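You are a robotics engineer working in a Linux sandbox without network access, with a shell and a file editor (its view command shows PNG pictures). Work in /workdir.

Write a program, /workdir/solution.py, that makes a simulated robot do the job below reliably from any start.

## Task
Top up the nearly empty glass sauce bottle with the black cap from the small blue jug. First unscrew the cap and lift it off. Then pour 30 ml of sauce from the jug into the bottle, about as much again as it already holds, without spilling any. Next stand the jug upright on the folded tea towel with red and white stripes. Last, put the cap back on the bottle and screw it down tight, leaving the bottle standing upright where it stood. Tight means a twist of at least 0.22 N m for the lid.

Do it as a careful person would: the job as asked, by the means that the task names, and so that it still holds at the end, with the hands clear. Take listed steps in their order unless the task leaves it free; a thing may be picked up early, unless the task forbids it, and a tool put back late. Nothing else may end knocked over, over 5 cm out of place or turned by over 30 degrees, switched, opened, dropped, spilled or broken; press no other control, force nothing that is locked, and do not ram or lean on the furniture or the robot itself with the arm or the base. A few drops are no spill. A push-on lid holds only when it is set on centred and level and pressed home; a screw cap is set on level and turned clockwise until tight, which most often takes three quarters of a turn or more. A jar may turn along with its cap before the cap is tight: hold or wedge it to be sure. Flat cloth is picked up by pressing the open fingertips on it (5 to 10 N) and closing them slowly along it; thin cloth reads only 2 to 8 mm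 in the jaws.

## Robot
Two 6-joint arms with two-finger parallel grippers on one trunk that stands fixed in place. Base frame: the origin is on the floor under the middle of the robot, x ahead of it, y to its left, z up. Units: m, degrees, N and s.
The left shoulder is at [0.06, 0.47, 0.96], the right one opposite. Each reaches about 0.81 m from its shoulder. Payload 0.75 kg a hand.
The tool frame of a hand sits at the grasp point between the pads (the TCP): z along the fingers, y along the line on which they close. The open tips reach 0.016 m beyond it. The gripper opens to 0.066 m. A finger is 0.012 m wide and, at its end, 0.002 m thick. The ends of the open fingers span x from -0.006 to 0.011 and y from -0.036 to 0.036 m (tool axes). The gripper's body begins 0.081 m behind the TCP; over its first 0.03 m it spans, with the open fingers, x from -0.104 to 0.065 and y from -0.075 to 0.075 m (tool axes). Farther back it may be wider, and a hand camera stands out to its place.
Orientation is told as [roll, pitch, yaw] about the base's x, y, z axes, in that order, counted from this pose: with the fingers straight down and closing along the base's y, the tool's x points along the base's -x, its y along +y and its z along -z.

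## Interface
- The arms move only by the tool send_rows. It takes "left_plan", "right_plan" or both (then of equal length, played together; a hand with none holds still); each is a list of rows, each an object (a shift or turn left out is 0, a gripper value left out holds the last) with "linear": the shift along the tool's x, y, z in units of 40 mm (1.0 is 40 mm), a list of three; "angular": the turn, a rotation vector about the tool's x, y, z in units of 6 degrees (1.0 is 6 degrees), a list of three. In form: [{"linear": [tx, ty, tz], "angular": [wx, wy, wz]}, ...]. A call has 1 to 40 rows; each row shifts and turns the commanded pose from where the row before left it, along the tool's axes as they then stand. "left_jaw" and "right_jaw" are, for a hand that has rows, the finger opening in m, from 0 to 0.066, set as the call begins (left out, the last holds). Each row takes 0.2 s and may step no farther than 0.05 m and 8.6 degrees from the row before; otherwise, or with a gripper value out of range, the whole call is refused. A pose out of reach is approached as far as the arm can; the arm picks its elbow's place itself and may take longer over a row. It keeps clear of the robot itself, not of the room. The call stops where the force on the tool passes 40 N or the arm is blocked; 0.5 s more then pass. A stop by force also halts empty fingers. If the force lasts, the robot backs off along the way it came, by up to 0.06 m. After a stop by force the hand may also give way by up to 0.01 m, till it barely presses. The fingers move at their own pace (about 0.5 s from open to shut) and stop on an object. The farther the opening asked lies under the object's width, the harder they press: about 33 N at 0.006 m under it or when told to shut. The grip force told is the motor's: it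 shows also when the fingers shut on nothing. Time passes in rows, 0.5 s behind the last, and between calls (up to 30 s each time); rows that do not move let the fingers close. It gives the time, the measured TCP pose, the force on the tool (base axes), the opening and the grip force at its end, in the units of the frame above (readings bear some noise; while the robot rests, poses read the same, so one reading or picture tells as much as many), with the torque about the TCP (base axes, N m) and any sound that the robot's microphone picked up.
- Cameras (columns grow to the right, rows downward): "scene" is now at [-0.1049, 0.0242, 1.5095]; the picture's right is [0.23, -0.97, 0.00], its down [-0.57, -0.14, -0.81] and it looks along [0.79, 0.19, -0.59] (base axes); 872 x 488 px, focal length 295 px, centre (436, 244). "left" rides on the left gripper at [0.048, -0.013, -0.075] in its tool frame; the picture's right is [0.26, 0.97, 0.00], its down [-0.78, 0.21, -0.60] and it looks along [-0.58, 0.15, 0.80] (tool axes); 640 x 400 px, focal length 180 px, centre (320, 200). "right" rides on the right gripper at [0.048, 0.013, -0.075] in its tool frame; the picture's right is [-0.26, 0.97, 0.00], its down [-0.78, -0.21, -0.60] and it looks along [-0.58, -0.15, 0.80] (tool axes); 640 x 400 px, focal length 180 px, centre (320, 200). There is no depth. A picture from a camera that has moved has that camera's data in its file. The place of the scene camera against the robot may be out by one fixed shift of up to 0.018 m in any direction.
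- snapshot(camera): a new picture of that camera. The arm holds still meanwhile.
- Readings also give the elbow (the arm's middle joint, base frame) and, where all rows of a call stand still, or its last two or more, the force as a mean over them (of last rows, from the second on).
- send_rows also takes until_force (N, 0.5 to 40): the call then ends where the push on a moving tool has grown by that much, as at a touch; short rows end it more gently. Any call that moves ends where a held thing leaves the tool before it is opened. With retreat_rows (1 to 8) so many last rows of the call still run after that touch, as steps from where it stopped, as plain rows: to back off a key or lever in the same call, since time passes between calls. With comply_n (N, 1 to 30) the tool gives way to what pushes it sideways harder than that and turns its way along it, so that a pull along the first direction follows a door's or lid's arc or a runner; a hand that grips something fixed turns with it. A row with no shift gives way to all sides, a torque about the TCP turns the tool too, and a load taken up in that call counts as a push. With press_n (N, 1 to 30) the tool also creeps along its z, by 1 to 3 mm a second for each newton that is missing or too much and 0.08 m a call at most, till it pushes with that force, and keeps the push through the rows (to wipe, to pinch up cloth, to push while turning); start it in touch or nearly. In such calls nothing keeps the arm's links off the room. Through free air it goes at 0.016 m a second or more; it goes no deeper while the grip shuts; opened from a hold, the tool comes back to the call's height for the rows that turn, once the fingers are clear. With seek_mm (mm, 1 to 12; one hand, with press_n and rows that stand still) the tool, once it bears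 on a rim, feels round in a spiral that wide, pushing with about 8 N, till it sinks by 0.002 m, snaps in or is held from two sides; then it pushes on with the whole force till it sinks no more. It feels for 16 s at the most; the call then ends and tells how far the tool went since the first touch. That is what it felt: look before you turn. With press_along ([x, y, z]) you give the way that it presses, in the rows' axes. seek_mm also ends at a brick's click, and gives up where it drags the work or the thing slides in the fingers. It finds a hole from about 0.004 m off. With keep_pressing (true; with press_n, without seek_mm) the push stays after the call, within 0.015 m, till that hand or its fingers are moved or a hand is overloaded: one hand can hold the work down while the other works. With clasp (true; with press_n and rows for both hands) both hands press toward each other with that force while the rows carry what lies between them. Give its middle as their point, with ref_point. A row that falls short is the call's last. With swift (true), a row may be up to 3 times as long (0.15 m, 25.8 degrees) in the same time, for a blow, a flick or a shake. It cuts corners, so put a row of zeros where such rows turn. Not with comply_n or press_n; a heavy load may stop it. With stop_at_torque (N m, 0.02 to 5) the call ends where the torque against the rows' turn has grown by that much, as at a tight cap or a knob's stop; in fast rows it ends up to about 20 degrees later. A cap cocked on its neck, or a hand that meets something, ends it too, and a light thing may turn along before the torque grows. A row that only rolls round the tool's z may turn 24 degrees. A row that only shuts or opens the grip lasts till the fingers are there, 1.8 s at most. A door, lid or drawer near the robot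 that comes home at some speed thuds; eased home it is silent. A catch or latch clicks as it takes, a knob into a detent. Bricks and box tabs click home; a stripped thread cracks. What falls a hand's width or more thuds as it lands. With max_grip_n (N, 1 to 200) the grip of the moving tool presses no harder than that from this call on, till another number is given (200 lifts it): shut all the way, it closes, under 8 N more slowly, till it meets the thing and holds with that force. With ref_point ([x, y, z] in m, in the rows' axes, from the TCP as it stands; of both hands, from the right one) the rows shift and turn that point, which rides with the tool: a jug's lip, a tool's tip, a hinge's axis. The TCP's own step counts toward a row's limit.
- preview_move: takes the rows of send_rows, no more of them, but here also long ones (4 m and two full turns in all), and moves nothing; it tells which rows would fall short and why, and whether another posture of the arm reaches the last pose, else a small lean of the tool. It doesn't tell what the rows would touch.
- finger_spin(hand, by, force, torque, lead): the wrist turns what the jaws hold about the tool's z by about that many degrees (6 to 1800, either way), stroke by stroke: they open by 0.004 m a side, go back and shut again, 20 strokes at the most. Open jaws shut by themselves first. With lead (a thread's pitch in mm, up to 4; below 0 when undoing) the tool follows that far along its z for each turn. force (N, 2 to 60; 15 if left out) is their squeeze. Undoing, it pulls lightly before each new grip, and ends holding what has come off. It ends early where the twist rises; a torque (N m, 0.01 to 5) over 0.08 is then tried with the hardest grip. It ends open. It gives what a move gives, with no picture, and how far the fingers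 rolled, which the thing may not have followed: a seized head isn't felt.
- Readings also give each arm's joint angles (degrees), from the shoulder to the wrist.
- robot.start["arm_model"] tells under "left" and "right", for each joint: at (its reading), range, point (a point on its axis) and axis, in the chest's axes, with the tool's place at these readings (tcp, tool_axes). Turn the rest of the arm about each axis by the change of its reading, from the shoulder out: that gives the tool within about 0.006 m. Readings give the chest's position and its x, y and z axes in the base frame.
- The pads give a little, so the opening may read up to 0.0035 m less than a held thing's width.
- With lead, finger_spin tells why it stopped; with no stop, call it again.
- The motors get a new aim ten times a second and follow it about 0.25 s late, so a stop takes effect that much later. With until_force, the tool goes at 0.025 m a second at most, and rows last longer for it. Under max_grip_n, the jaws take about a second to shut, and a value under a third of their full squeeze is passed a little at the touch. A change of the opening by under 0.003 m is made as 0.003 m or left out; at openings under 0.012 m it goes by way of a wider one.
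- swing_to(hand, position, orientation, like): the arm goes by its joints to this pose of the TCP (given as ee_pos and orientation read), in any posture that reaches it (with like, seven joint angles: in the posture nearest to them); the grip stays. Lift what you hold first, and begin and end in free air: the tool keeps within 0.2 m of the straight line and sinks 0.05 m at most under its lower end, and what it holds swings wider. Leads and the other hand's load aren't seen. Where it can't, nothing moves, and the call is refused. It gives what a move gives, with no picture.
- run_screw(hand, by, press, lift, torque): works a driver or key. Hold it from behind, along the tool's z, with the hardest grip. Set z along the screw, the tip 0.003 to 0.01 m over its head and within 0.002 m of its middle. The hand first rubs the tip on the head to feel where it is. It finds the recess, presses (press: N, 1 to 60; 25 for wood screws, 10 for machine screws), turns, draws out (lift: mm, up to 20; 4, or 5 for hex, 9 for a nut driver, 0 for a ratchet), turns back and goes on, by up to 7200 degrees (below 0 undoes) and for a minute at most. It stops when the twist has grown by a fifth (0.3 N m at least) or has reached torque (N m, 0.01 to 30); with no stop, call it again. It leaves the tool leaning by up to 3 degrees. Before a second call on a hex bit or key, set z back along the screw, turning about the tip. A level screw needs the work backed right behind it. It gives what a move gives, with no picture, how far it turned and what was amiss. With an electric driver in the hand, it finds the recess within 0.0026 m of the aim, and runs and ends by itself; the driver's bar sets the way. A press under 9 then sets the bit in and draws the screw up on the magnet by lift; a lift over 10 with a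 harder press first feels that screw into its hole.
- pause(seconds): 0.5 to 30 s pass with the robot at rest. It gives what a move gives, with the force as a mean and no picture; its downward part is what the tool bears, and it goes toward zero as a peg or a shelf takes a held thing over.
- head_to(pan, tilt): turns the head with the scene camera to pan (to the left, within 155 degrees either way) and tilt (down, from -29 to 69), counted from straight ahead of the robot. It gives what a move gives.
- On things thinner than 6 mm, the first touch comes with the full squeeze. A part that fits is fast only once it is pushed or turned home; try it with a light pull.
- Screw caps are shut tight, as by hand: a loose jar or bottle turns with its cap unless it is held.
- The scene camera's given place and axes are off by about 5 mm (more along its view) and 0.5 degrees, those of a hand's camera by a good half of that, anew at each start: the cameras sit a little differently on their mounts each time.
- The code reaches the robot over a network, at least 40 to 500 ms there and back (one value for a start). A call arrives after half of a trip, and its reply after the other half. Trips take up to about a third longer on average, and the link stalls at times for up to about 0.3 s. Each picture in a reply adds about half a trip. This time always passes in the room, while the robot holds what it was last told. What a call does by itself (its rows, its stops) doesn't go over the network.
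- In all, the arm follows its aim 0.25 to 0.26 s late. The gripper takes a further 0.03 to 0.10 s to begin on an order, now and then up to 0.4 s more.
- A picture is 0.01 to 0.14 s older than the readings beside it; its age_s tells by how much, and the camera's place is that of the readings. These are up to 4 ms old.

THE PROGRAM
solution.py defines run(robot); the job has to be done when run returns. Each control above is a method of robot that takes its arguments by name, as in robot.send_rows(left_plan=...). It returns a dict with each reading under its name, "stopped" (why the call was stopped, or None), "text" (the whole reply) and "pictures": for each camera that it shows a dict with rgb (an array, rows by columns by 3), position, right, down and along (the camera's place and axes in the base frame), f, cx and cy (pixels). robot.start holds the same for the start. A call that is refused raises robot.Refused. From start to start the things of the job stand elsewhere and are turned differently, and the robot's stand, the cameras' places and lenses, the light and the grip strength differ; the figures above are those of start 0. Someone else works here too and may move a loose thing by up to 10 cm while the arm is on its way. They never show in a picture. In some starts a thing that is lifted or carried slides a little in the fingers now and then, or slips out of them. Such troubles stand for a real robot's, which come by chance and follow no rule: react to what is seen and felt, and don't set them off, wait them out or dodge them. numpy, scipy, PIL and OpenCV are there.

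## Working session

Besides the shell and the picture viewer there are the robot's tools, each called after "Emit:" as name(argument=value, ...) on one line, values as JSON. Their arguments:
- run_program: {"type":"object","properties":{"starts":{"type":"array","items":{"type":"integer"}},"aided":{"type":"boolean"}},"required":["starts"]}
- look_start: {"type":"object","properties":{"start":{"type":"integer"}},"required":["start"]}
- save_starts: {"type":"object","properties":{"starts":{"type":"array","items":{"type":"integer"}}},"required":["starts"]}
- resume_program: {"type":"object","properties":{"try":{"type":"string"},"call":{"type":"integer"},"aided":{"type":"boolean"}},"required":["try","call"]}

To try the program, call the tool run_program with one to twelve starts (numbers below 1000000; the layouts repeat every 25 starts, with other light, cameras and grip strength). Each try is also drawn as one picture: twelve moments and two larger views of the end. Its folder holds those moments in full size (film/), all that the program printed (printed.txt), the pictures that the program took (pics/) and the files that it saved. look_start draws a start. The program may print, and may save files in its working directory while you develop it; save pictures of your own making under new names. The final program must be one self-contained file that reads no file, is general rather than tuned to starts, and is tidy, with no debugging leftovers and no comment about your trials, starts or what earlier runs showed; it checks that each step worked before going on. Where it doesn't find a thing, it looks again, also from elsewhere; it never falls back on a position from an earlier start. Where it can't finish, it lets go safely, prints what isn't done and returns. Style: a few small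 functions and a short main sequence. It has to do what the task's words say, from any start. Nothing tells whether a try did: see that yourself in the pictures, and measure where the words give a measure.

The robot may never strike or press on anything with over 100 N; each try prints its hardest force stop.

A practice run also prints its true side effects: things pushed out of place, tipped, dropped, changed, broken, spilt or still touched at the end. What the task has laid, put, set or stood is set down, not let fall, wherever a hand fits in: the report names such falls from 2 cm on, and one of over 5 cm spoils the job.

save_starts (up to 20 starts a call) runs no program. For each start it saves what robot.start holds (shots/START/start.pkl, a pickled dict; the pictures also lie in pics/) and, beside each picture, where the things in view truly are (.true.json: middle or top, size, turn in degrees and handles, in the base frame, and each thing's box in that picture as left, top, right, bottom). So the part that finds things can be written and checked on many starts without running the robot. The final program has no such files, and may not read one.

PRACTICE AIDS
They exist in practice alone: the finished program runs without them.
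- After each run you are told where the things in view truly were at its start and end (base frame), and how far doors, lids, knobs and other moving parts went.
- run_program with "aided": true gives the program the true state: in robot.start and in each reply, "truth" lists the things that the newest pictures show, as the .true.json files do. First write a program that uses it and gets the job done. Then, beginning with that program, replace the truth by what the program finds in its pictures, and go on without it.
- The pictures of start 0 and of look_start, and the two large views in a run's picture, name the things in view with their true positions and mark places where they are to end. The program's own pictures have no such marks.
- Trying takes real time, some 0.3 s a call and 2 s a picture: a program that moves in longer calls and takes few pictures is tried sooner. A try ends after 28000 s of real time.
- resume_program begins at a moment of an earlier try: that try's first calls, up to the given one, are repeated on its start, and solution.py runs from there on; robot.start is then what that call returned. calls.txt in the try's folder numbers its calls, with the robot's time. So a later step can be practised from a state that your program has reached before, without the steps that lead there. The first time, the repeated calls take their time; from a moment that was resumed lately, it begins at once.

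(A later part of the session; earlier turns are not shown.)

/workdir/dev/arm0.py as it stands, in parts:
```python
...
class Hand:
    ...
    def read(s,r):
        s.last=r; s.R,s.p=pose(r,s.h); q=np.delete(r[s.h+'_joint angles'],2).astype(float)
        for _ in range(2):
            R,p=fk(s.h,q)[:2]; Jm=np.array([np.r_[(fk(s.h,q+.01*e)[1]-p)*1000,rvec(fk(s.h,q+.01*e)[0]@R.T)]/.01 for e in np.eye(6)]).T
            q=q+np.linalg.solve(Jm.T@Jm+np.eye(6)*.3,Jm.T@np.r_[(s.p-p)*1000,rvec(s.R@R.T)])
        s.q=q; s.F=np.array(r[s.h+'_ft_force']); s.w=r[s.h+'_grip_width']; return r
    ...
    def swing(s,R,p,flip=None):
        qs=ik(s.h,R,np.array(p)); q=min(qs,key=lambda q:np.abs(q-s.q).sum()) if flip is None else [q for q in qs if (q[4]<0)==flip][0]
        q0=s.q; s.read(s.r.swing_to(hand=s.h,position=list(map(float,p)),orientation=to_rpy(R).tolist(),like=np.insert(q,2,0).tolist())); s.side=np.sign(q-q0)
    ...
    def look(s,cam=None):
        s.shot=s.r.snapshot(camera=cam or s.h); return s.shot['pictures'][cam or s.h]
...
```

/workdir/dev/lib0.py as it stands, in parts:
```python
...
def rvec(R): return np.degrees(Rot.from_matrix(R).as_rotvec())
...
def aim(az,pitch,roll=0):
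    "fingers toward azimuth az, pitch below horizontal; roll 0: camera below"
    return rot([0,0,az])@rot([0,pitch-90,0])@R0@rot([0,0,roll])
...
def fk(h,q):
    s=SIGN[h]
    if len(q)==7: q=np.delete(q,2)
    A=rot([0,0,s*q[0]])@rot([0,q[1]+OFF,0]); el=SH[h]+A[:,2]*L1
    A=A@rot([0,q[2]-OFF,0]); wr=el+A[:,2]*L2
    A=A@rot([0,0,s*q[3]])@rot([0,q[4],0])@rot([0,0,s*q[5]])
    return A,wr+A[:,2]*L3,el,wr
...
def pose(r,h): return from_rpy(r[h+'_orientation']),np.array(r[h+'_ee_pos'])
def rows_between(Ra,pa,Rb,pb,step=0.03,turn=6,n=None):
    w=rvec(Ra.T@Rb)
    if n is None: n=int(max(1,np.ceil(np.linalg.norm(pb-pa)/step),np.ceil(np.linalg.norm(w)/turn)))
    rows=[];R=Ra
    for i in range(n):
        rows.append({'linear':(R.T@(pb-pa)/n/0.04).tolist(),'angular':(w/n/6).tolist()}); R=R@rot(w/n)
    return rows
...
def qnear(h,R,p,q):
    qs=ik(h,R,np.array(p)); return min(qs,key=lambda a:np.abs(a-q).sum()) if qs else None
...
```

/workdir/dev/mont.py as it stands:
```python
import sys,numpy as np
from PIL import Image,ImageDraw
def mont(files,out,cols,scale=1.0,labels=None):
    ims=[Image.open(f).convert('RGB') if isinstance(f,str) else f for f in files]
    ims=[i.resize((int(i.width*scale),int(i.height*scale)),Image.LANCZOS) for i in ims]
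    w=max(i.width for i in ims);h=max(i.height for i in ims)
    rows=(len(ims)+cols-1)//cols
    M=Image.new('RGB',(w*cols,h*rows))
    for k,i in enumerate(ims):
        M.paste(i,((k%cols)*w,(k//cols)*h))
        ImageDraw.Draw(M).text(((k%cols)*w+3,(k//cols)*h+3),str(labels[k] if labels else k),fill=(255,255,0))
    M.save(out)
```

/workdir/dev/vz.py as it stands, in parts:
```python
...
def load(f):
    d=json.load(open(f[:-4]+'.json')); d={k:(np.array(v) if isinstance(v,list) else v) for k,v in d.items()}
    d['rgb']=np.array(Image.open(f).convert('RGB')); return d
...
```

View /tmp/a.png

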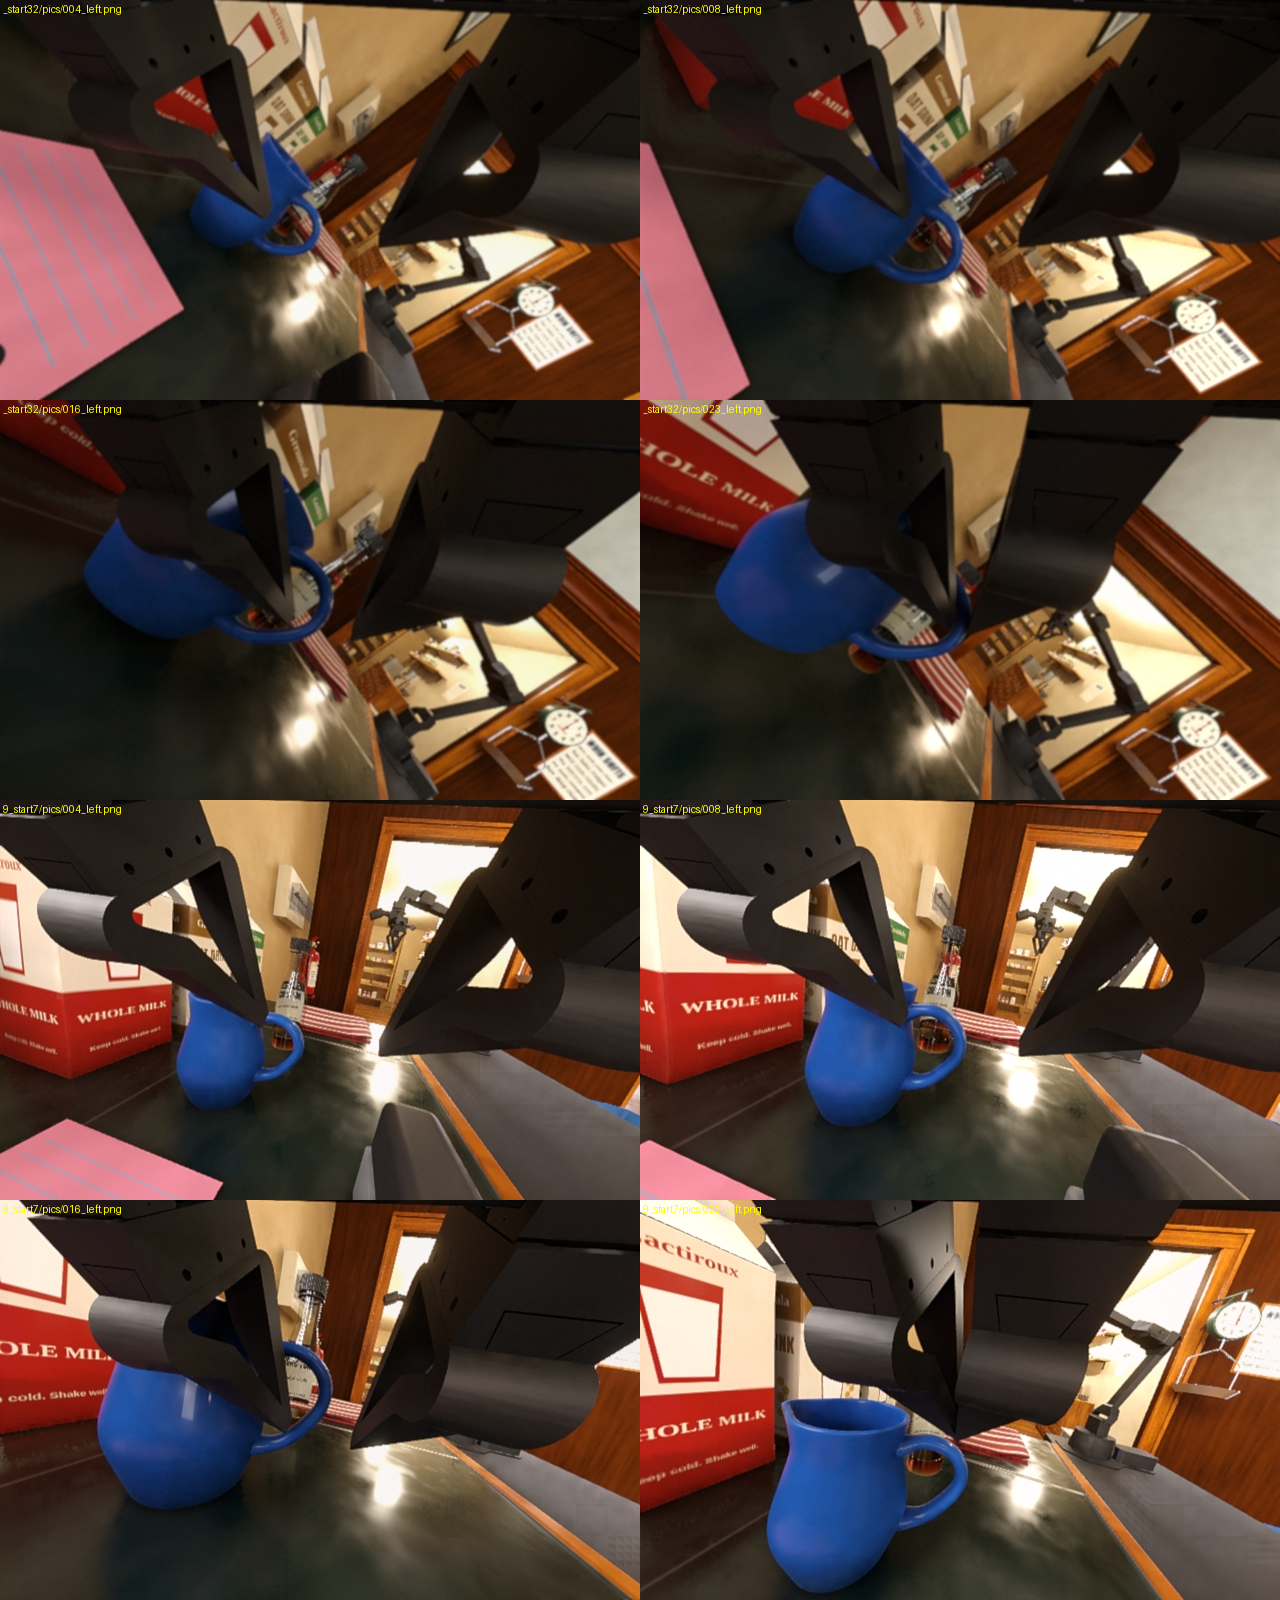

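View /tmp/b.png

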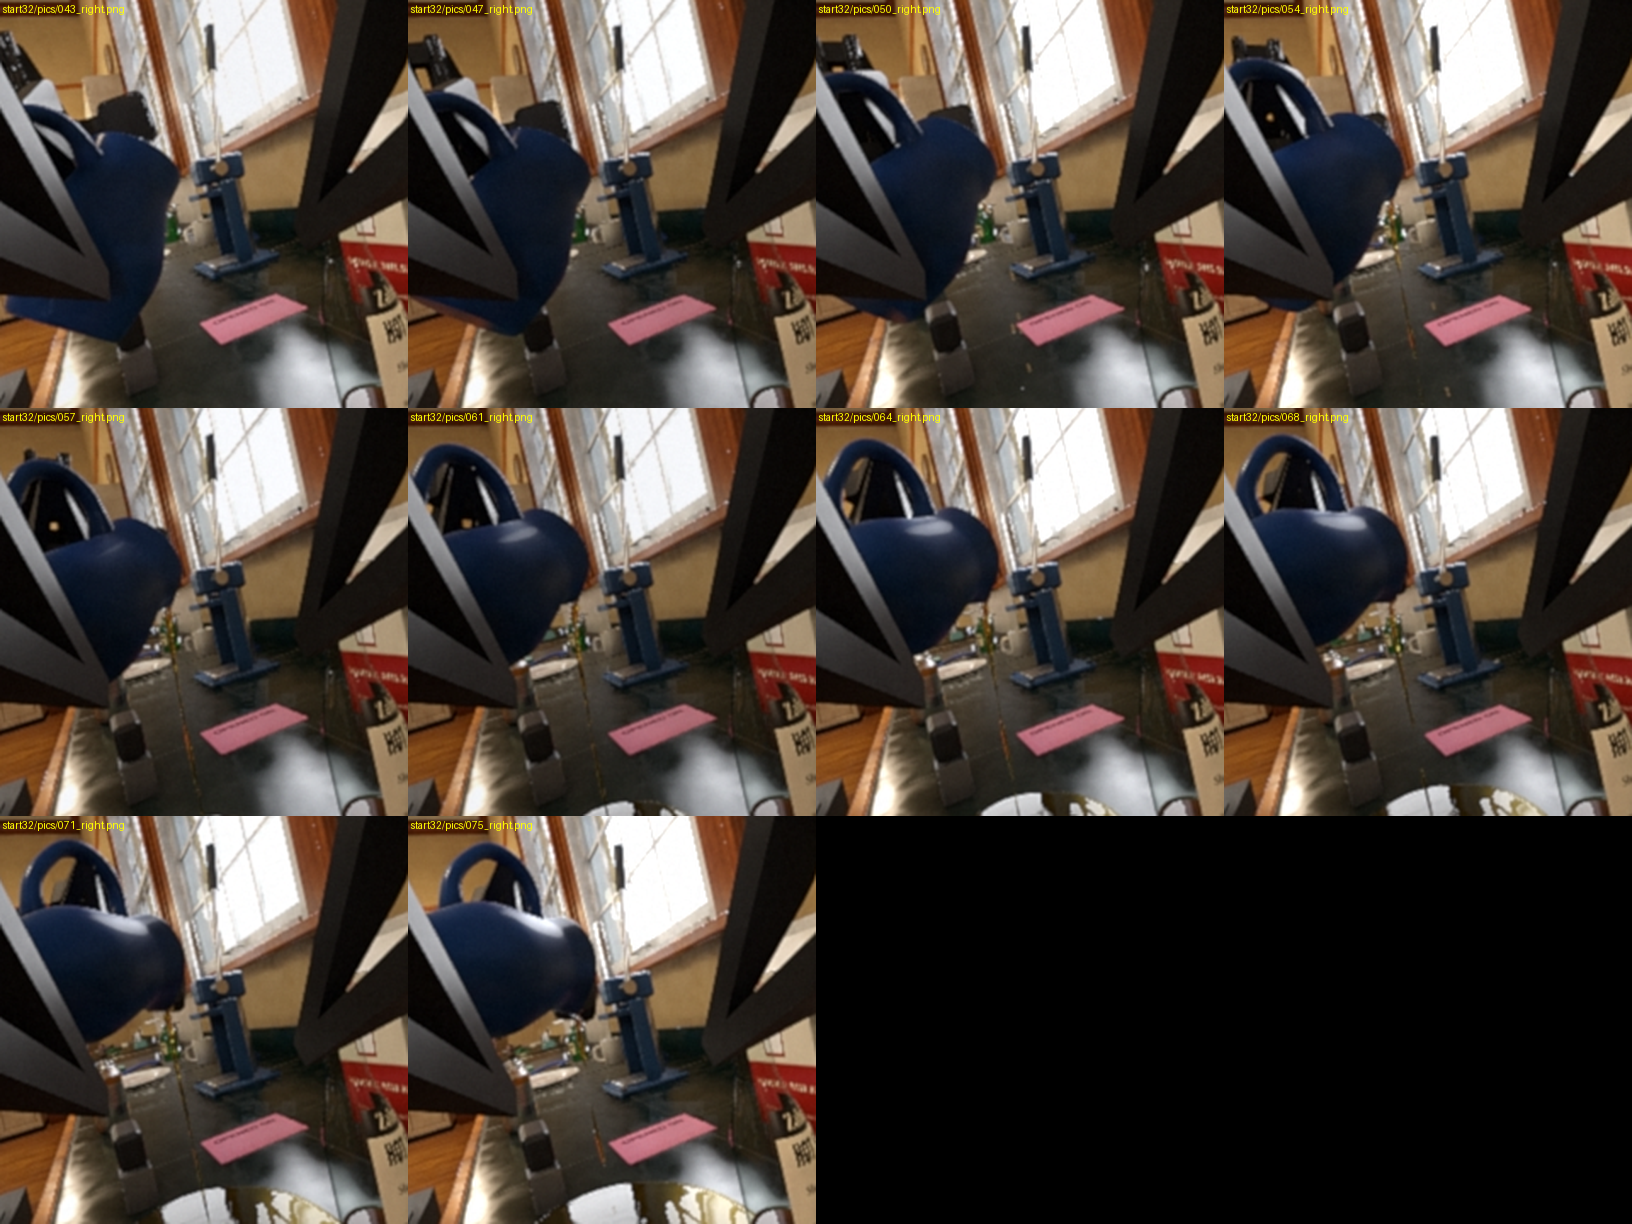

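```bash
cd /workdir; cat > dev/e7.py <<'EOF'
def run(robot):
    H={h:Hand(robot,h) for h in ('left','right')}
    T={'left':(aim(-50,45),np.array([.45,.2,1.2])),'right':(aim(60,55),np.array([.3,-.15,1.2]))}
    base={};cur={}
    for h in H:
        H[h].swing(*T[h],flip=False); base[h]=qnear(h,*T[h],H[h].q); cur[h]=T[h]
    seq=[0,0]+list(np.arange(.25,2.01,.25))+list(np.arange(1.75,-2.01,-.25))+list(np.arange(-1.75,2.01,.25))
    seq=[np.ones(6)*s for s in seq]
    rng=np.random.default_rng(0)
    for i in range(30): seq.append(rng.uniform(-1,1,6)*rng.choice([1,2,4]))
    seq+=[seq[-1]]*6
    out=[]
    for k,d in enumerate(seq):
        a={}
        for h in H:
            P=fk(h,base[h]+d)[:2]; a[h+'_plan']=rows_between(*cur[h],*P,n=1 if k<42 else 4); cur[h]=P
        r=robot.send_rows(**a)
        for h in H: H[h].read(r)
        out.append(dict(d=d,t=r['clock'],stop=r['stopped'],**{h:H[h].q-base[h] for h in H},**{h+'F':H[h].F for h in H}))
    pickle.dump(out,open('fr.pkl','wb')); print(base)
EOF
cat dev/lib0.py dev/vis0.py dev/arm0.py dev/e7.py > solution.py
```

```text
(no output)
```

Emit:
run_program(starts=[0,3,7], aided=true)

```text
start 0: the program ran to its end; ended at 119 s after 80 calls; force stops 0; side effects: none; picture: runs/010_start0/film.png
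truly, at the start (base frame, m): hot sauce bottle middle [0.542, 0.097, 0.999], turned 124.0 degrees; cream jug middle [0.482, 0.187, 0.965], turned 180.0 degrees; folded tea towel middle [0.366, -0.09, 0.923], turned 151.0 degrees; lid middle [0.542, 0.097, 1.078], turned 124.0 degrees; empty seltzer can middle [0.368, 0.485, 0.976], turned -90.0 degrees; empty seltzer can middle [0.368, 0.4, 0.976], turned -90.0 degrees; empty seltzer can middle [0.368, 0.57, 0.976], turned -90.0 degrees; date stamp middle [0.378, 0.247, 0.954], turned -90.0 degrees; can crusher ram middle [0.628, 0.45, 1.134], slid to -0.0 (shut 0.0, open 0.126); label card middle [0.538, 0.277, 0.916], turned 0.0 degrees; can crusher lever middle [0.675, 0.406, 1.301], turned to -0.0 degrees (shut 0.0, open 115.0)
truly, at the end (base frame, m): hot sauce bottle middle [0.542, 0.097, 0.999], turned 124.0 degrees; cream jug middle [0.482, 0.187, 0.965], turned 180.0 degrees; folded tea towel middle [0.366, -0.09, 0.923], turned 151.0 degrees; lid middle [0.542, 0.097, 1.078], turned 124.0 degrees; date stamp middle [0.378, 0.247, 0.954], turned -90.0 degrees; label card middle [0.538, 0.277, 0.916], turned 0.0 degrees; empty seltzer can middle [0.368, 0.4, 0.976], turned -90.0 degrees; can crusher ram middle [0.628, 0.45, 1.134], slid to -0.0 (shut 0.0, open 0.126); can crusher lever middle [0.675, 0.406, 1.301], turned to -0.0 degrees (shut 0.0, open 115.0); empty carton middle [0.7, 0.05, 1.032], turned -90.0 degrees; empty seltzer can middle [0.368, 0.485, 0.976], turned -90.0 degrees; lid middle [0.81, 0.15, 1.034], turned 180.0 degrees; empty carton middle [0.7, -0.065, 1.032], turned -90.0 degrees; spare jar middle [0.81, 0.15, 0.976], turned -180.0 degrees; empty seltzer can middle [0.368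, 0.57, 0.976], turned -90.0 degrees; returns cupboard drawer middle [0.489, 0.17, 0.751], slid to 0.0 (shut 0.0, open 0.42)
truly, parts that move: can crusher ram slides from 0 (shut) to 126 (open) mm: -0 at the start, -0 to -0 on the way, -0 at the end; can crusher lever turns from 0 (shut) to 115 (open) degrees: -0 at the start, -0 to -0 on the way, -0 at the end; returns cupboard drawer slides from 0 (shut) to 420 (open) mm: 0 at the start, 0 to 0 on the way, 0 at the end
{'left': array([ 28.40489955,  -1.66494834,  76.28220164,  16.90733491,
        63.49035215, -23.36292477]), 'right': array([ 50.39005847, -10.69536983,  81.68960311,   5.70384319,
        74.4588471 ,  -9.42922206])}

start 3: the program ran to its end; ended at 122 s after 80 calls; force stops 0; side effects: none; picture: runs/010_start3/film.png
truly, at the start (base frame, m): hot sauce bottle middle [0.571, 0.138, 0.999], turned -119.0 degrees; cream jug middle [0.34, 0.187, 0.965], turned -86.0 degrees; folded tea towel middle [0.401, -0.012, 0.923], turned -97.0 degrees; lid middle [0.571, 0.138, 1.078], turned -119.0 degrees; empty seltzer can middle [0.368, 0.55, 0.976], turned -90.0 degrees; date stamp middle [0.344, 0.34, 0.954], turned -90.0 degrees; empty seltzer can middle [0.368, 0.635, 0.976], turned -90.0 degrees; empty seltzer can middle [0.368, 0.72, 0.976], turned -90.0 degrees; label card middle [0.504, 0.37, 0.916], turned 0.0 degrees; can crusher ram middle [0.628, 0.6, 1.134], slid to -0.0 (shut 0.0, open 0.126); can crusher lever middle [0.675, 0.556, 1.301], turned to -0.0 degrees (shut 0.0, open 115.0)
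truly, at the end (base frame, m): hot sauce bottle middle [0.571, 0.138, 0.999], turned -119.0 degrees; cream jug middle [0.34, 0.187, 0.965], turned -86.0 degrees; folded tea towel middle [0.401, -0.012, 0.923], turned -97.0 degrees; lid middle [0.571, 0.138, 1.078], turned -119.0 degrees; date stamp middle [0.344, 0.34, 0.954], turned -90.0 degrees; empty carton middle [0.7, 0.2, 1.032], turned -90.0 degrees; empty carton middle [0.7, 0.085, 1.032], turned -90.0 degrees; label card middle [0.504, 0.37, 0.916], turned 0.0 degrees; empty carton middle [0.7, -0.03, 1.032], turned -90.0 degrees; lid middle [0.81, 0.3, 1.034], turned 180.0 degrees; empty seltzer can middle [0.368, 0.55, 0.976], turned -90.0 degrees; spare jar middle [0.81, 0.3, 0.976], turned -180.0 degrees; can crusher lever middle [0.675, 0.556, 1.301], turned to -0.0 degrees (shut 0.0, open 115.0); can crusher ram middle [0.628, 0.6, 1.134], slid to -0.0 (shut 0.0, open 0.126)
truly, parts that move: can crusher ram slides from 0 (shut) to 126 (open) mm: -0 at the start, -0 to -0 on the way, -0 at the end; can crusher lever turns from 0 (shut) to 115 (open) degrees: -0 at the start, -0 to -0 on the way, -0 at the end; returns cupboard drawer slides from 0 (shut) to 420 (open) mm: 0 at the start, 0 to 0 on the way, 0 at the end
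{'left': array([ 28.40489955,  -1.66494834,  76.28220164,  16.90733491,
        63.49035215, -23.36292477]), 'right': array([ 50.39005847, -10.69536983,  81.68960311,   5.70384319,
        74.4588471 ,  -9.42922206])}

start 7: the program ran to its end; ended at 100 s after 80 calls; force stops 0; side effects: none; picture: runs/010_start7/film.png
truly, at the start (base frame, m): hot sauce bottle middle [0.509, 0.033, 0.999], turned 35.0 degrees; cream jug middle [0.511, 0.155, 0.965], turned -178.0 degrees; folded tea towel middle [0.465, -0.129, 0.923], turned -87.0 degrees; lid middle [0.509, 0.033, 1.078], turned 35.0 degrees; empty seltzer can middle [0.368, 0.5, 0.976], turned -90.0 degrees; empty seltzer can middle [0.368, 0.585, 0.976], turned -90.0 degrees; empty seltzer can middle [0.368, 0.67, 0.976], turned -90.0 degrees; date stamp middle [0.378, 0.232, 0.954], turned -90.0 degrees; can crusher ram middle [0.628, 0.55, 1.134], slid to -0.0 (shut 0.0, open 0.126); label card middle [0.538, 0.262, 0.916], turned 0.0 degrees; can crusher lever middle [0.675, 0.506, 1.301], turned to -0.0 degrees (shut 0.0, open 115.0)
truly, at the end (base frame, m): hot sauce bottle middle [0.509, 0.033, 0.999], turned 35.0 degrees; cream jug middle [0.511, 0.155, 0.965], turned -178.0 degrees; folded tea towel middle [0.465, -0.129, 0.923], turned -87.0 degrees; lid middle [0.509, 0.033, 1.078], turned 35.0 degrees; date stamp middle [0.378, 0.232, 0.954], turned -90.0 degrees; label card middle [0.538, 0.262, 0.916], turned 0.0 degrees; empty carton middle [0.7, 0.15, 1.032], turned -90.0 degrees; empty carton middle [0.7, 0.035, 1.032], turned -90.0 degrees; empty seltzer can middle [0.368, 0.5, 0.976], turned -90.0 degrees; lid middle [0.81, 0.25, 1.034], turned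 180.0 degrees; can crusher lever middle [0.675, 0.506, 1.301], turned to -0.0 degrees (shut 0.0, open 115.0); can crusher ram middle [0.628, 0.55, 1.134], slid to -0.0 (shut 0.0, open 0.126); empty carton middle [0.7, -0.08, 1.032], turned -90.0 degrees; spare jar middle [0.81, 0.25, 0.976], turned -180.0 degrees; returns cupboard drawer middle [0.489, 0.27, 0.751], slid to 0.0 (shut 0.0, open 0.42)
truly, parts that move: can crusher ram slides from 0 (shut) to 126 (open) mm: -0 at the start, -0 to -0 on the way, -0 at the end; can crusher lever turns from 0 (shut) to 115 (open) degrees: -0 at the start, -0 to -0 on the way, -0 at the end; returns cupboard drawer slides from 0 (shut) to 420 (open) mm: 0 at the start, 0 to 0 on the way, 0 at the end
{'left': array([ 28.40489955,  -1.66494834,  76.28220164,  16.90733491,
        63.49035215, -23.36292477]), 'right': array([ 50.39005847, -10.69536983,  81.68960311,   5.70384319,
        74.4588471 ,  -9.42922206])}
```

```bash
cd /workdir/dev; cat > plot.py <<'EOF'
import numpy as np
from PIL import Image,ImageDraw
COL=[(220,0,0),(0,150,0),(0,0,230),(200,130,0),(160,0,160),(0,160,160),(90,90,90),(255,120,160),(120,200,0),(0,0,0)]
def plot(series,w=420,h=260,title='',dots=True,lines=True):
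    im=Image.new('RGB',(w,h),'white');d=ImageDraw.Draw(im)
    X=np.concatenate([np.asarray(s[0],float) for s in series]);Y=np.concatenate([np.asarray(s[1],float) for s in series])
    x0,x1,y0,y1=np.nanmin(X),np.nanmax(X),np.nanmin(Y),np.nanmax(Y);y1+=1e-9;x1+=1e-9
    f=lambda x,y:(40+(x-x0)/(x1-x0)*(w-50),h-20-(y-y0)/(y1-y0)*(h-35))
    def ticks(a,b):
        s=10**np.floor(np.log10((b-a)/4)); s*=[m for m in (1,2,5,10) if (b-a)/(s*m)<=8][0]; return np.arange(np.ceil(a/s)*s,b,s)
    for t in ticks(x0,x1): d.line([f(t,y0),f(t,y1)],fill=(225,225,225));d.text((f(t,y0)[0]-8,h-16),'%g'%round(t,5),fill=0)
    for t in ticks(y0,y1): d.line([f(x0,t),f(x1,t)],fill=(225,225,225));d.text((2,f(x0,t)[1]-5),'%g'%round(t,5),fill=0)
    for k,s in enumerate(series):
        p=[f(x,y) for x,y in zip(s[0],s[1]) if np.isfinite(y)]
        if lines and len(p)>1: d.line(p,fill=COL[k%10])
        if dots:
            for x,y in p: d.ellipse([x-1.5,y-1.5,x+1.5,y+1.5],fill=COL[k%10])
    d.text((45,2),title,fill=0); return im
EOF
python -c "
import pickle,numpy as np
from plot import plot
from mont import mont
D=[pickle.load(open(f'../runs/010_start{s}/fr.pkl','rb')) for s in (0,3,7)]
ims=[]
for j in range(6):
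  for h in ('left','right'):
    ims.append(plot([([o['d'][j] for o in d[:42]],[o[h][j]-o['d'][j] for o in d[:42]]) for d in D],title=f'{h} J{j} lag vs aim'))
  for h in ('left','right'):
    ims.append(plot([([o[h][j]-p[h][j] for p,o in zip(d[41:],d[42:])],[o[h][j]-o['d'][j] for o in d[42:]]) for d in D],title=f'{h} J{j} lag vs moved',lines=False))
mont(ims,'/tmp/a.png',4)
print([o['t'] for o in D[0]][:50])
"
```

```text
[5.2, 6.4, 7.5, 8.7, 10.0, 11.6, 12.8, 13.9, 15.1, 16.2, 17.4, 18.6, 19.7, 21.0, 22.3, 23.6, 24.8, 25.9, 27.1, 28.4, 29.6, 30.8, 32.0, 33.1, 34.3, 35.5, 36.7, 37.9, 39.0, 40.2, 41.4, 42.7, 44.0, 45.2, 46.4, 47.6, 48.8, 50.1, 51.3, 52.5, 53.7, 54.8, 56.6, 58.4, 60.1, 61.9, 63.8, 65.5, 67.3, 69.0]
```

View /tmp/a.png

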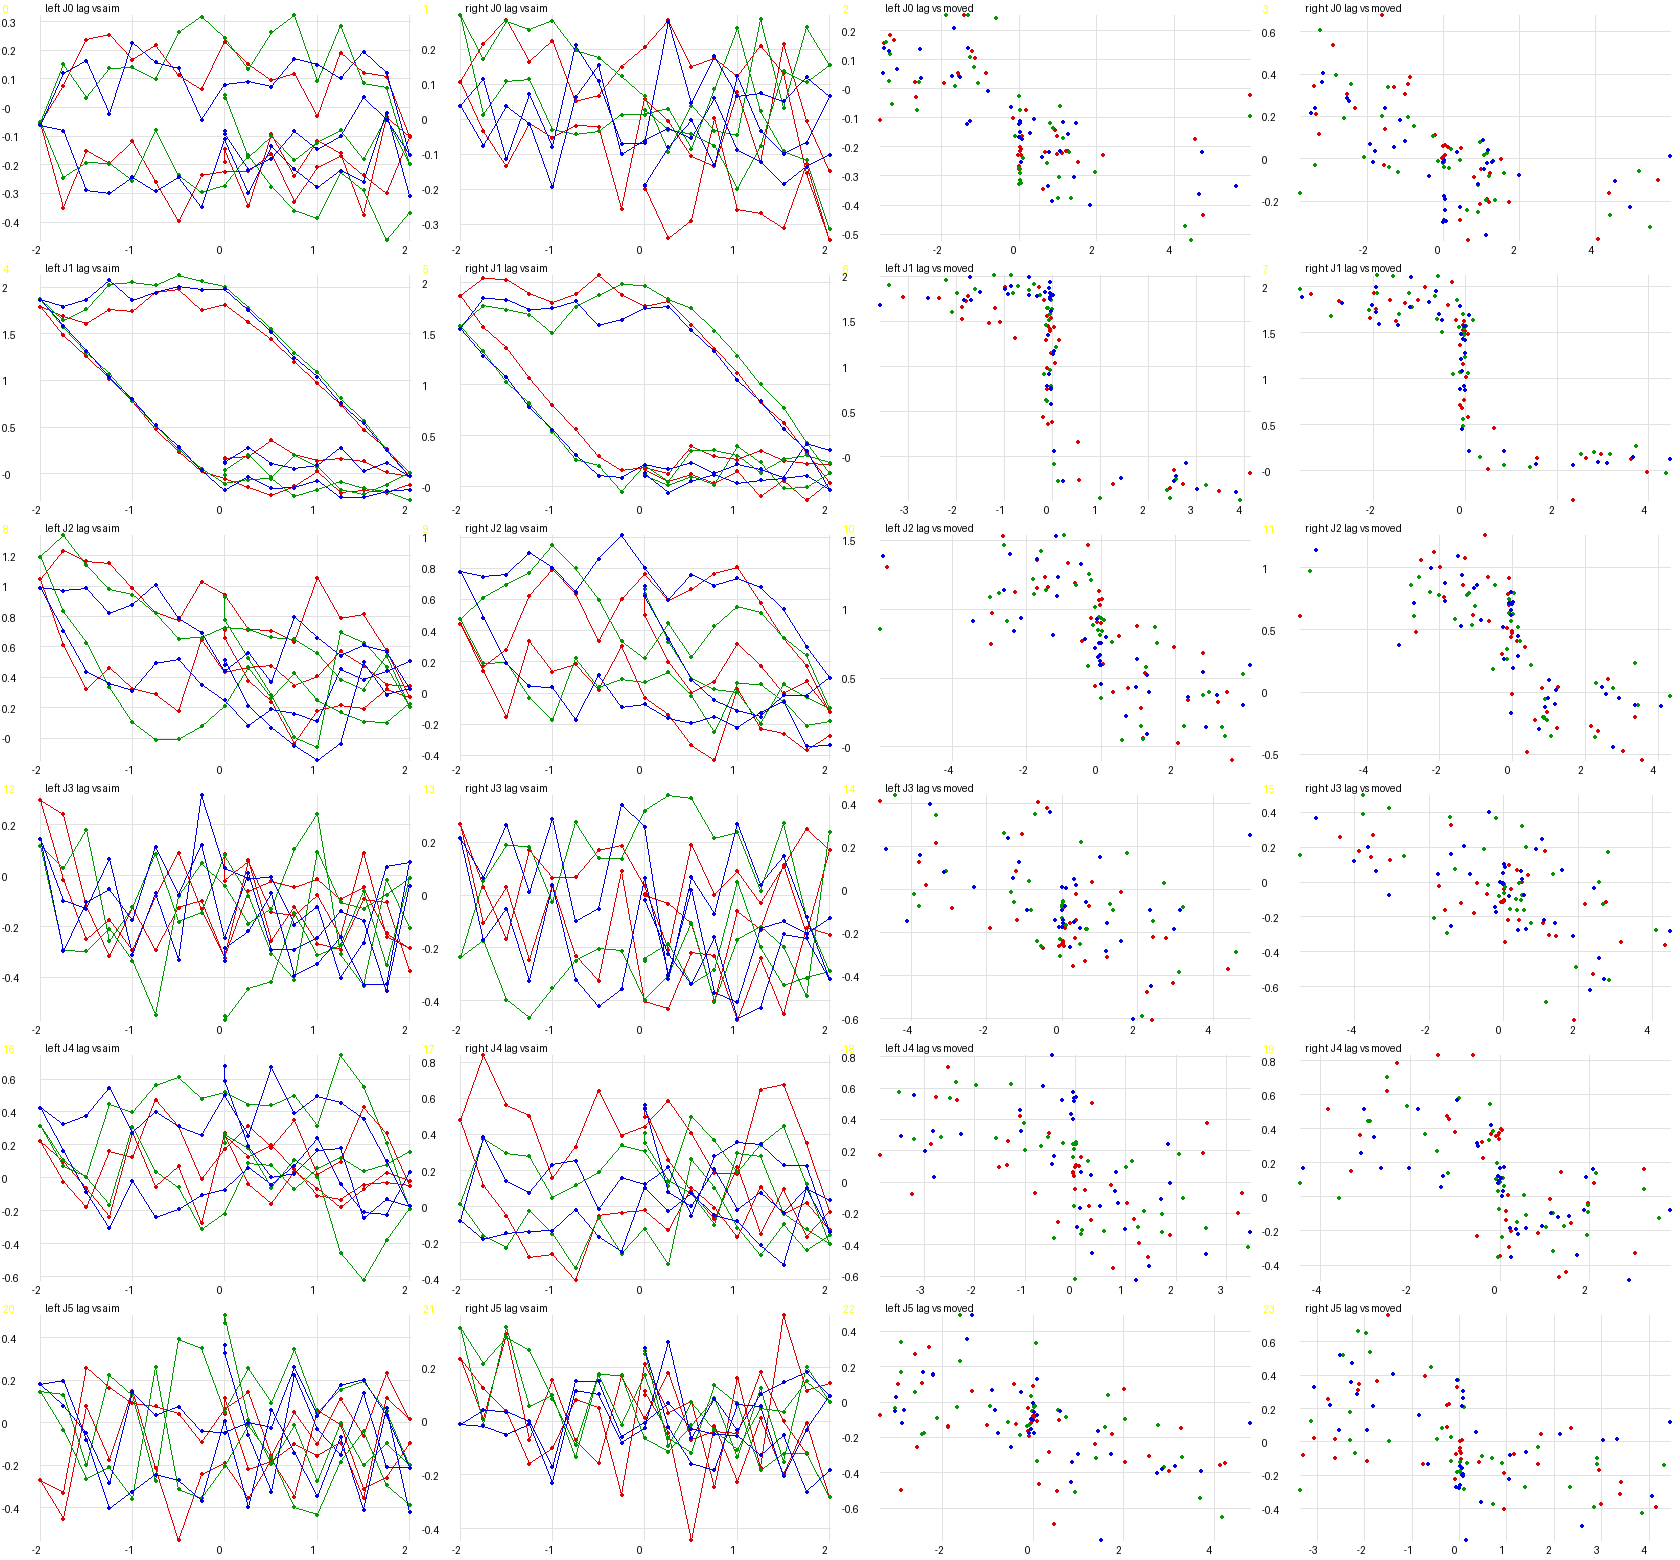

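```bash
cd /workdir; cat > dev/e7.py <<'EOF'
def run(robot):
    h='left'; A=Hand(robot,h); T=(aim(-50,45),np.array([.45,.2,1.2])); A.swing(*T,flip=False); base=qnear(h,*T,A.q); cur=T
    out=[]
    for k in range(36):
        d=np.ones(6)*(k*.25 if k<16 else 4)*0
        d[0]=min(k,24)*.25
        P=fk(h,base+d)[:2]
        r=robot.send_rows(left_plan=rows_between(*cur,*P,n=1)+[{}]*(3*(k>12))); cur=P
        R,p=pose(r,h); q=np.delete(r['left_joint angles'],2); Rf,pf=fk(h,q)[:2]
        s=''
        if k%3==0:
            c=A.look(); Rc=np.array([c['right'],c['down'],c['along']]).T
            s='cam',((R.T@(c['position']-p))*1000).round(2),rvec(R.T@Rc).round(2),c['position']
        print(k,r['clock'],(q-base-d).round(2),'fk-read',((pf-p)*1000).round(1),rvec(Rf@R.T).round(2),'read-aim',((p-P[1])*1000).round(1),rvec(R@P[0].T).round(2),*s)
EOF
cat dev/lib0.py dev/vis0.py dev/arm0.py dev/e7.py > solution.py
```

```text
(no output)
```

Emit:
run_program(starts=[0])

```text
start 0: the program ran to its end; ended at 66 s after 49 calls; force stops 0; side effects: none; picture: runs/011_start0/film.png
truly, at the start (base frame, m): hot sauce bottle middle [0.542, 0.097, 0.999], turned 124.0 degrees; cream jug middle [0.482, 0.187, 0.965], turned 180.0 degrees; folded tea towel middle [0.366, -0.09, 0.923], turned 151.0 degrees; lid middle [0.542, 0.097, 1.078], turned 124.0 degrees; empty seltzer can middle [0.368, 0.485, 0.976], turned -90.0 degrees; empty seltzer can middle [0.368, 0.4, 0.976], turned -90.0 degrees; empty seltzer can middle [0.368, 0.57, 0.976], turned -90.0 degrees; date stamp middle [0.378, 0.247, 0.954], turned -90.0 degrees; can crusher ram middle [0.628, 0.45, 1.134], slid to -0.0 (shut 0.0, open 0.126); label card middle [0.538, 0.277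, 0.916], turned 0.0 degrees; can crusher lever middle [0.675, 0.406, 1.301], turned to -0.0 degrees (shut 0.0, open 115.0)
truly, at the end (base frame, m): hot sauce bottle middle [0.542, 0.097, 0.999], turned 124.0 degrees; cream jug middle [0.482, 0.187, 0.965], turned 180.0 degrees; folded tea towel middle [0.366, -0.09, 0.923], turned 151.0 degrees; lid middle [0.542, 0.097, 1.078], turned 124.0 degrees; date stamp middle [0.378, 0.247, 0.954], turned -90.0 degrees; label card middle [0.538, 0.277, 0.916], turned 0.0 degrees; empty seltzer can middle [0.368, 0.4, 0.976], turned -90.0 degrees; empty carton middle [0.7, 0.05, 1.032], turned -90.0 degrees; can crusher ram middle [0.628, 0.45, 1.134], slid to -0.0 (shut 0.0, open 0.126); can crusher lever middle [0.675, 0.406, 1.301], turned to -0.0 degrees (shut 0.0, open 115.0); empty seltzer can middle [0.368, 0.485, 0.976], turned -90.0 degrees; empty carton middle [0.7, -0.065, 1.032], turned -90.0 degrees; lid middle [0.81, 0.15, 1.034], turned 180.0 degrees; returns cupboard drawer middle [0.489, 0.17, 0.751], slid to 0.0 (shut 0.0, open 0.42); spare jar middle [0.81, 0.15, 0.976], turned -180.0 degrees
truly, parts that move: can crusher ram slides from 0 (shut) to 126 (open) mm: -0 at the start, -0 to -0 on the way, -0 at the end; can crusher lever turns from 0 (shut) to 115 (open) degrees: -0 at the start, -0 to -0 on the way, -0 at the end; returns cupboard drawer slides from 0 (shut) to 420 (open) mm: 0 at the start, 0 to 0 on the way, 0 at the end
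0.16]
20 35.7 [-0.2   0.66  0.12  0.09  0.21  0.06] fk-read [-0.2 -0.1  0.3] [ 0.01 -0.03 -0.04] read-aim [ 2.8 -0.  -7. ] [0.45 0.93 0.21]
21 37.5 [-0.05  0.76  0.12 -0.41  0.31  0.06] fk-read [ 0.2  0.2 -0.8] [0.15 0.04 0.01] read-aim [ 2.6 -0.2 -7.4] [0.82 0.75 0.11] cam [ 48.29 -13.06 -75.02] [-31.26 -24.04  72.36] [0.366  0.229  1.2132]
22 39.9 [-0.2   0.76  0.02 -0.21  0.31 -0.04] fk-read [0.3 0.1 0.1] [ 0.1   0.01 -0.04] read-aim [ 3.1  0.2 -7.4] [0.7  0.75 0.19]
23 41.6 [-0.05  0.76  0.02 -0.21  0.31  0.06] fk-read [ 0.  0. -0.] [ 0.1  0.  -0.1] read-aim [ 2.5 -0.6 -7.3] [0.66 0.8  0.17]
24 43.4 [-0.2   0.76  0.12 -0.01  0.31  0.06] fk-read [ 0.1  0.2 -0.6] [ 0.08  0.08 -0.01] read-aim [ 2.8 -0.2 -7.3] [0.58 0.92 0.18] cam [ 48.56 -12.69 -74.57] [-31.19 -24.1   72.36] [0.3633 0.2252 1.2127]
25 45.8 [-0.2   0.76  0.12 -0.01  0.31  0.06] fk-read [ 0.3  0.4 -0.4] [ 0.08  0.08 -0.01] read-aim [ 2.6 -0.4 -7.5] [0.58 0.92 0.18]
26 47.5 [-0.2   0.76  0.12 -0.01  0.31  0.06] fk-read [ 0.3  0.5 -0.3] [0.12 0.02 0.05] read-aim [ 2.6 -0.5 -7.6] [0.54 0.98 0.11]
27 49.3 [-0.1   0.76  0.12 -0.01  0.31  0.06] fk-read [-0.1 -0.1 -0.2] [ 0.12  0.02 -0.05] read-aim [ 2.5 -0.6 -7.7] [0.54 0.98 0.11] cam [ 48.45 -12.74 -74.58] [-31.19 -24.04  72.4 ] [0.3631 0.2248 1.2124]
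28 51.8 [-0.1   0.76  0.12 -0.01  0.31  0.06] fk-read [-0.1  0.2  0.3] [ 0.12  0.02 -0.05] read-aim [ 2.5 -0.9 -8.2] [0.54 0.98 0.11]
29 53.5 [-0.1   0.76  0.12  0.09  0.31  0.06] fk-read [-0.3  0.1  0.4] [ 0.04  0.07 -0.07] read-aim [ 2.5 -1.  -8.2] [0.54 0.98 0.11]
30 55.3 [-0.1   0.76  0.12  0.09  0.31  0.06] fk-read [-0.2  0.2  0.5] [ 0.04  0.07 -0.07] read-aim [ 2.4 -1.1 -8.3] [0.54 0.98 0.11] cam [ 48.19 -12.71 -75.16] [-31.12 -24.08  72.39] [0.3629 0.2245 1.2124]
31 57.7 [-0.1   0.76  0.12  0.09  0.31  0.06] fk-read [-0.2  0.3  0.6] [-0.04  0.02 -0.07] read-aim [ 2.4 -1.2 -8.4] [0.63 1.03 0.11]
32 59.5 [-0.1   0.76  0.12  0.09  0.31  0.06] fk-read [-0.2  0.3  0.6] [-0.04  0.02 -0.07] read-aim [ 2.4 -1.2 -8.4] [0.63 1.03 0.11]
33 61.2 [-0.1   0.86  0.12  0.09  0.31 -0.04] fk-read [ 0.2  0.2 -0.1] [ 0.05  0.04 -0.14] read-aim [ 2.3 -1.3 -8.5] [0.63 1.03 0.11] cam [ 48.28 -12.63 -75.04] [-31.14 -24.16  72.37] [0.3629 0.2243 1.2122]
34 63.7 [-0.1   0.86  0.12  0.09  0.31 -0.04] fk-read [ 0.2  0.2 -0.1] [ 0.05  0.04 -0.04] read-aim [ 2.3 -1.3 -8.5] [0.63 1.03 0.01]
35 65.4 [-0.1   0.86  0.12  0.09  0.31 -0.04] fk-read [ 0.2  0.3 -0. ] [ 0.05  0.04 -0.04] read-aim [ 2.3 -1.4 -8.6] [0.63 1.03 0.01]
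```

```bash
cd /workdir; cat runs/011_start0/printed.txt | tr -s ' ' | head -12
```

```text
0 3.1 [-0.2 0.16 0.72 -0.01 0.41 0.06] fk-read [ 0. 0.1 -0.1] [0.09 0.05 0.03] read-aim [-0.2 1.7 -7.4] [0.52 1.09 0.11] cam [ 48.02 -12.9 -74.93] [-31.24 -24.04 72.37] [0.3843 0.2597 1.2134]
1 4.9 [-0.15 0.16 0.62 -0.01 0.21 0.16] fk-read [0.1 0.2 0.1] [ 0.05 -0.02 0.05] read-aim [ 0.1 1.1 -6.5] [0.37 0.96 0.16]
2 6.1 [-0.1 0.26 0.62 -0.21 0.21 -0.04] fk-read [ 0.4 0. -0.8] [ 0.14 -0.03 -0.05] read-aim [ 0.3 1.2 -6.6] [0.59 0.86 0.12]
3 7.2 [ 0.05 0.26 0.62 -0.51 0.21 0.16] fk-read [ 0.1 -0.2 -0.4] [ 0.09 0.04 -0.04] read-aim [ 0.4 1.2 -7.2] [0.81 0.75 0.18] cam [ 47.89 -13.08 -74.93] [-31.24 -24.06 72.35] [0.3818 0.2546 1.2136]
4 9.1 [-0.2 0.26 0.52 -0.11 0.21 -0.04] fk-read [ 0.1 -0.1 -0.1] [ 0.04 0.04 -0.04] read-aim [ 1. 1.7 -6.4] [0.56 0.73 0.19]
5 10.2 [-0.15 0.26 0.52 -0.21 0.21 0.16] fk-read [ 0.1 0.1 -0. ] [ 0.08 0.05 -0. ] read-aim [ 0.9 1.4 -6.6] [0.52 0.79 0.27]
6 11.4 [-0.2 0.46 0.42 -0.21 0.31 0.16] fk-read [0.1 0.2 0.1] [-0. -0.03 0.04] read-aim [ 1.7 1.2 -7.9] [0.71 1.03 0.25] cam [ 48.11 -12.87 -74.84] [-31.25 -24.12 72.36] [0.3804 0.2506 1.2129]
7 13.2 [ 0.05 0.46 0.32 -0.51 0.31 0.36] fk-read [ 0.1 -0. 0.2] [ 0.07 -0.1 -0.01] read-aim [ 1.1 0.5 -7.5] [0.76 0.97 0.27]
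8 14.4 [-0.2 0.56 0.32 -0.11 0.31 0.16] fk-read [ 0.6 -0. -0.4] [ 0.04 0.03 -0.02] read-aim [ 1.6 0.9 -7.4] [0.6 1.02 0.28]
9 15.5 [-0.15 0.56 0.22 -0.11 0.01 0.06] fk-read [ 0.6 -0.2 0.3] [ 0.01 -0.05 0.06] read-aim [ 2.1 0.4 -6.7] [0.46 0.72 0.17] cam [ 47.64 -12.63 -74.28] [-31.29 -24.18 72.5 ] [0.3785 0.2454 1.2134]
10 17.4 [-0.1 0.56 0.32 -0.11 -0.09 -0.14] fk-read [0.3 0.1 0.1] [ 0.05 -0.1 -0.03] read-aim [ 2.3 -0.2 -7. ] [0.5 0.66 0.09]
11 18.5 [ 0.05 0.56 0.32 -0.41 0.01 0.16] fk-read [0.1 0.1 0.1] [ 0.1 -0.01 -0.04] read-aim [ 2. -0.4 -7.5] [0.63 0.66 0.21]
```

```bash
cd /workdir/dev; cat > fitfr.py <<'EOF'
from lib0 import *
from scipy.optimize import least_squares
B={'left':np.array([28.40489955,-1.66494834,76.28220164,16.90733491,63.49035215,-23.36292477]),'right':np.array([50.39005847,-10.69536983,81.68960311,5.70384319,74.4588471,-9.42922206])}
def jac(h,q):
    R,p=fk(h,q)[:2]; return np.array([np.r_[(fk(h,q+.01*e)[1]-p)*1000,rvec(fk(h,q+.01*e)[0]@R.T)]/.01 for e in np.eye(6)]).T
for s in (0,3,7):
  D=pickle.load(open(f'../runs/010_start{s}/fr.pkl','rb'))
  for h in B:
    J=jac(h,B[h]); d=np.array([o['d'] for o in D]); q=np.array([o[h] for o in D]); t=np.array([o['t'] for o in D])
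    def sim(x):
        play,sag,tau=np.abs(x[:6]),x[6:12],x[12]; c=q[0].copy(); out=[c]
        for k in range(1,len(d)):
            m=d[k]+sag; c=m+(c-m)*np.exp(-(t[k]-t[k-1]-.5)/tau); c=np.clip(c,m-play,m+play); c=m+(c-m)*np.exp(-.5/tau); out.append(c)
        return np.array(out)
    def res(x): e=(sim(x)-q)@J.T; return np.r_[np.diff(e[:,:3],axis=0).ravel(),e[:,:3].ravel()*.3,e[:,3:].ravel()*1.5]
    x=least_squares(res,np.r_[.15,.9,.3,.1,.2,.1,0,.9,.5,0,.1,0,25]).x
    e=(sim(x)-q)@J.T
    print(s,h,x.round(2),'\n   step err',np.diff(e,axis=0)[:41].std(0).round(2),np.diff(e,axis=0)[41:].std(0).round(2),'abs',e.std(0).round(2))
EOF
python fitfr.py
```

```text
0 left [ 0.17  0.95  0.4   0.11  0.14  0.06 -0.09  1.01  0.37 -0.09  0.3  -0.1
 10.7 ] 
   step err [0.6  0.7  1.28 0.19 0.19 0.14] [0.65 0.87 1.06 0.21 0.24 0.21] abs [0.7  0.65 1.15 0.14 0.18 0.12]
0 right [ 0.22  0.9   0.51  0.15  0.23  0.14  0.05  0.91  0.49 -0.05  0.06  0.
  7.37] 
   step err [0.56 0.54 1.25 0.22 0.19 0.17] [0.79 0.69 1.2  0.19 0.24 0.18] abs [0.66 0.71 1.18 0.17 0.16 0.12]
3 left [ 0.17  1.02  0.43  0.05  0.17  0.11 -0.03  1.    0.41 -0.18  0.27  0.03
 25.97] 
   step err [0.63 0.53 1.28 0.21 0.23 0.19] [0.73 0.78 1.29 0.26 0.25 0.16] abs [0.57 0.77 1.13 0.17 0.18 0.14]
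3 right [ 0.16  0.86  0.43  0.12  0.18  0.17  0.09  0.94  0.37 -0.06  0.05  0.06
 15.87] 
   step err [0.69 0.51 1.2  0.19 0.25 0.16] [0.66 0.91 1.1  0.27 0.18 0.22] abs [0.7  0.62 1.27 0.2  0.18 0.13]
7 left [ 0.17  1.01  0.4   0.11  0.16  0.11 -0.06  1.07  0.3  -0.11  0.36 -0.02
 18.86] 
   step err [0.58 0.53 1.02 0.18 0.18 0.16] [0.72 0.57 1.01 0.18 0.2  0.21] abs [0.53 0.58 0.99 0.14 0.16 0.12]
7 right [ 1.40e-01  8.40e-01  4.60e-01  1.00e-01  1.60e-01  1.50e-01 -1.00e-02
  8.50e-01  4.80e-01 -1.00e-02  1.00e-02 -2.00e-02  1.42e+01] 
   step err [0.69 0.46 0.89 0.19 0.23 0.12] [0.72 0.55 1.12 0.21 0.18 0.21] abs [0.61 0.56 0.8  0.15 0.15 0.11]
```

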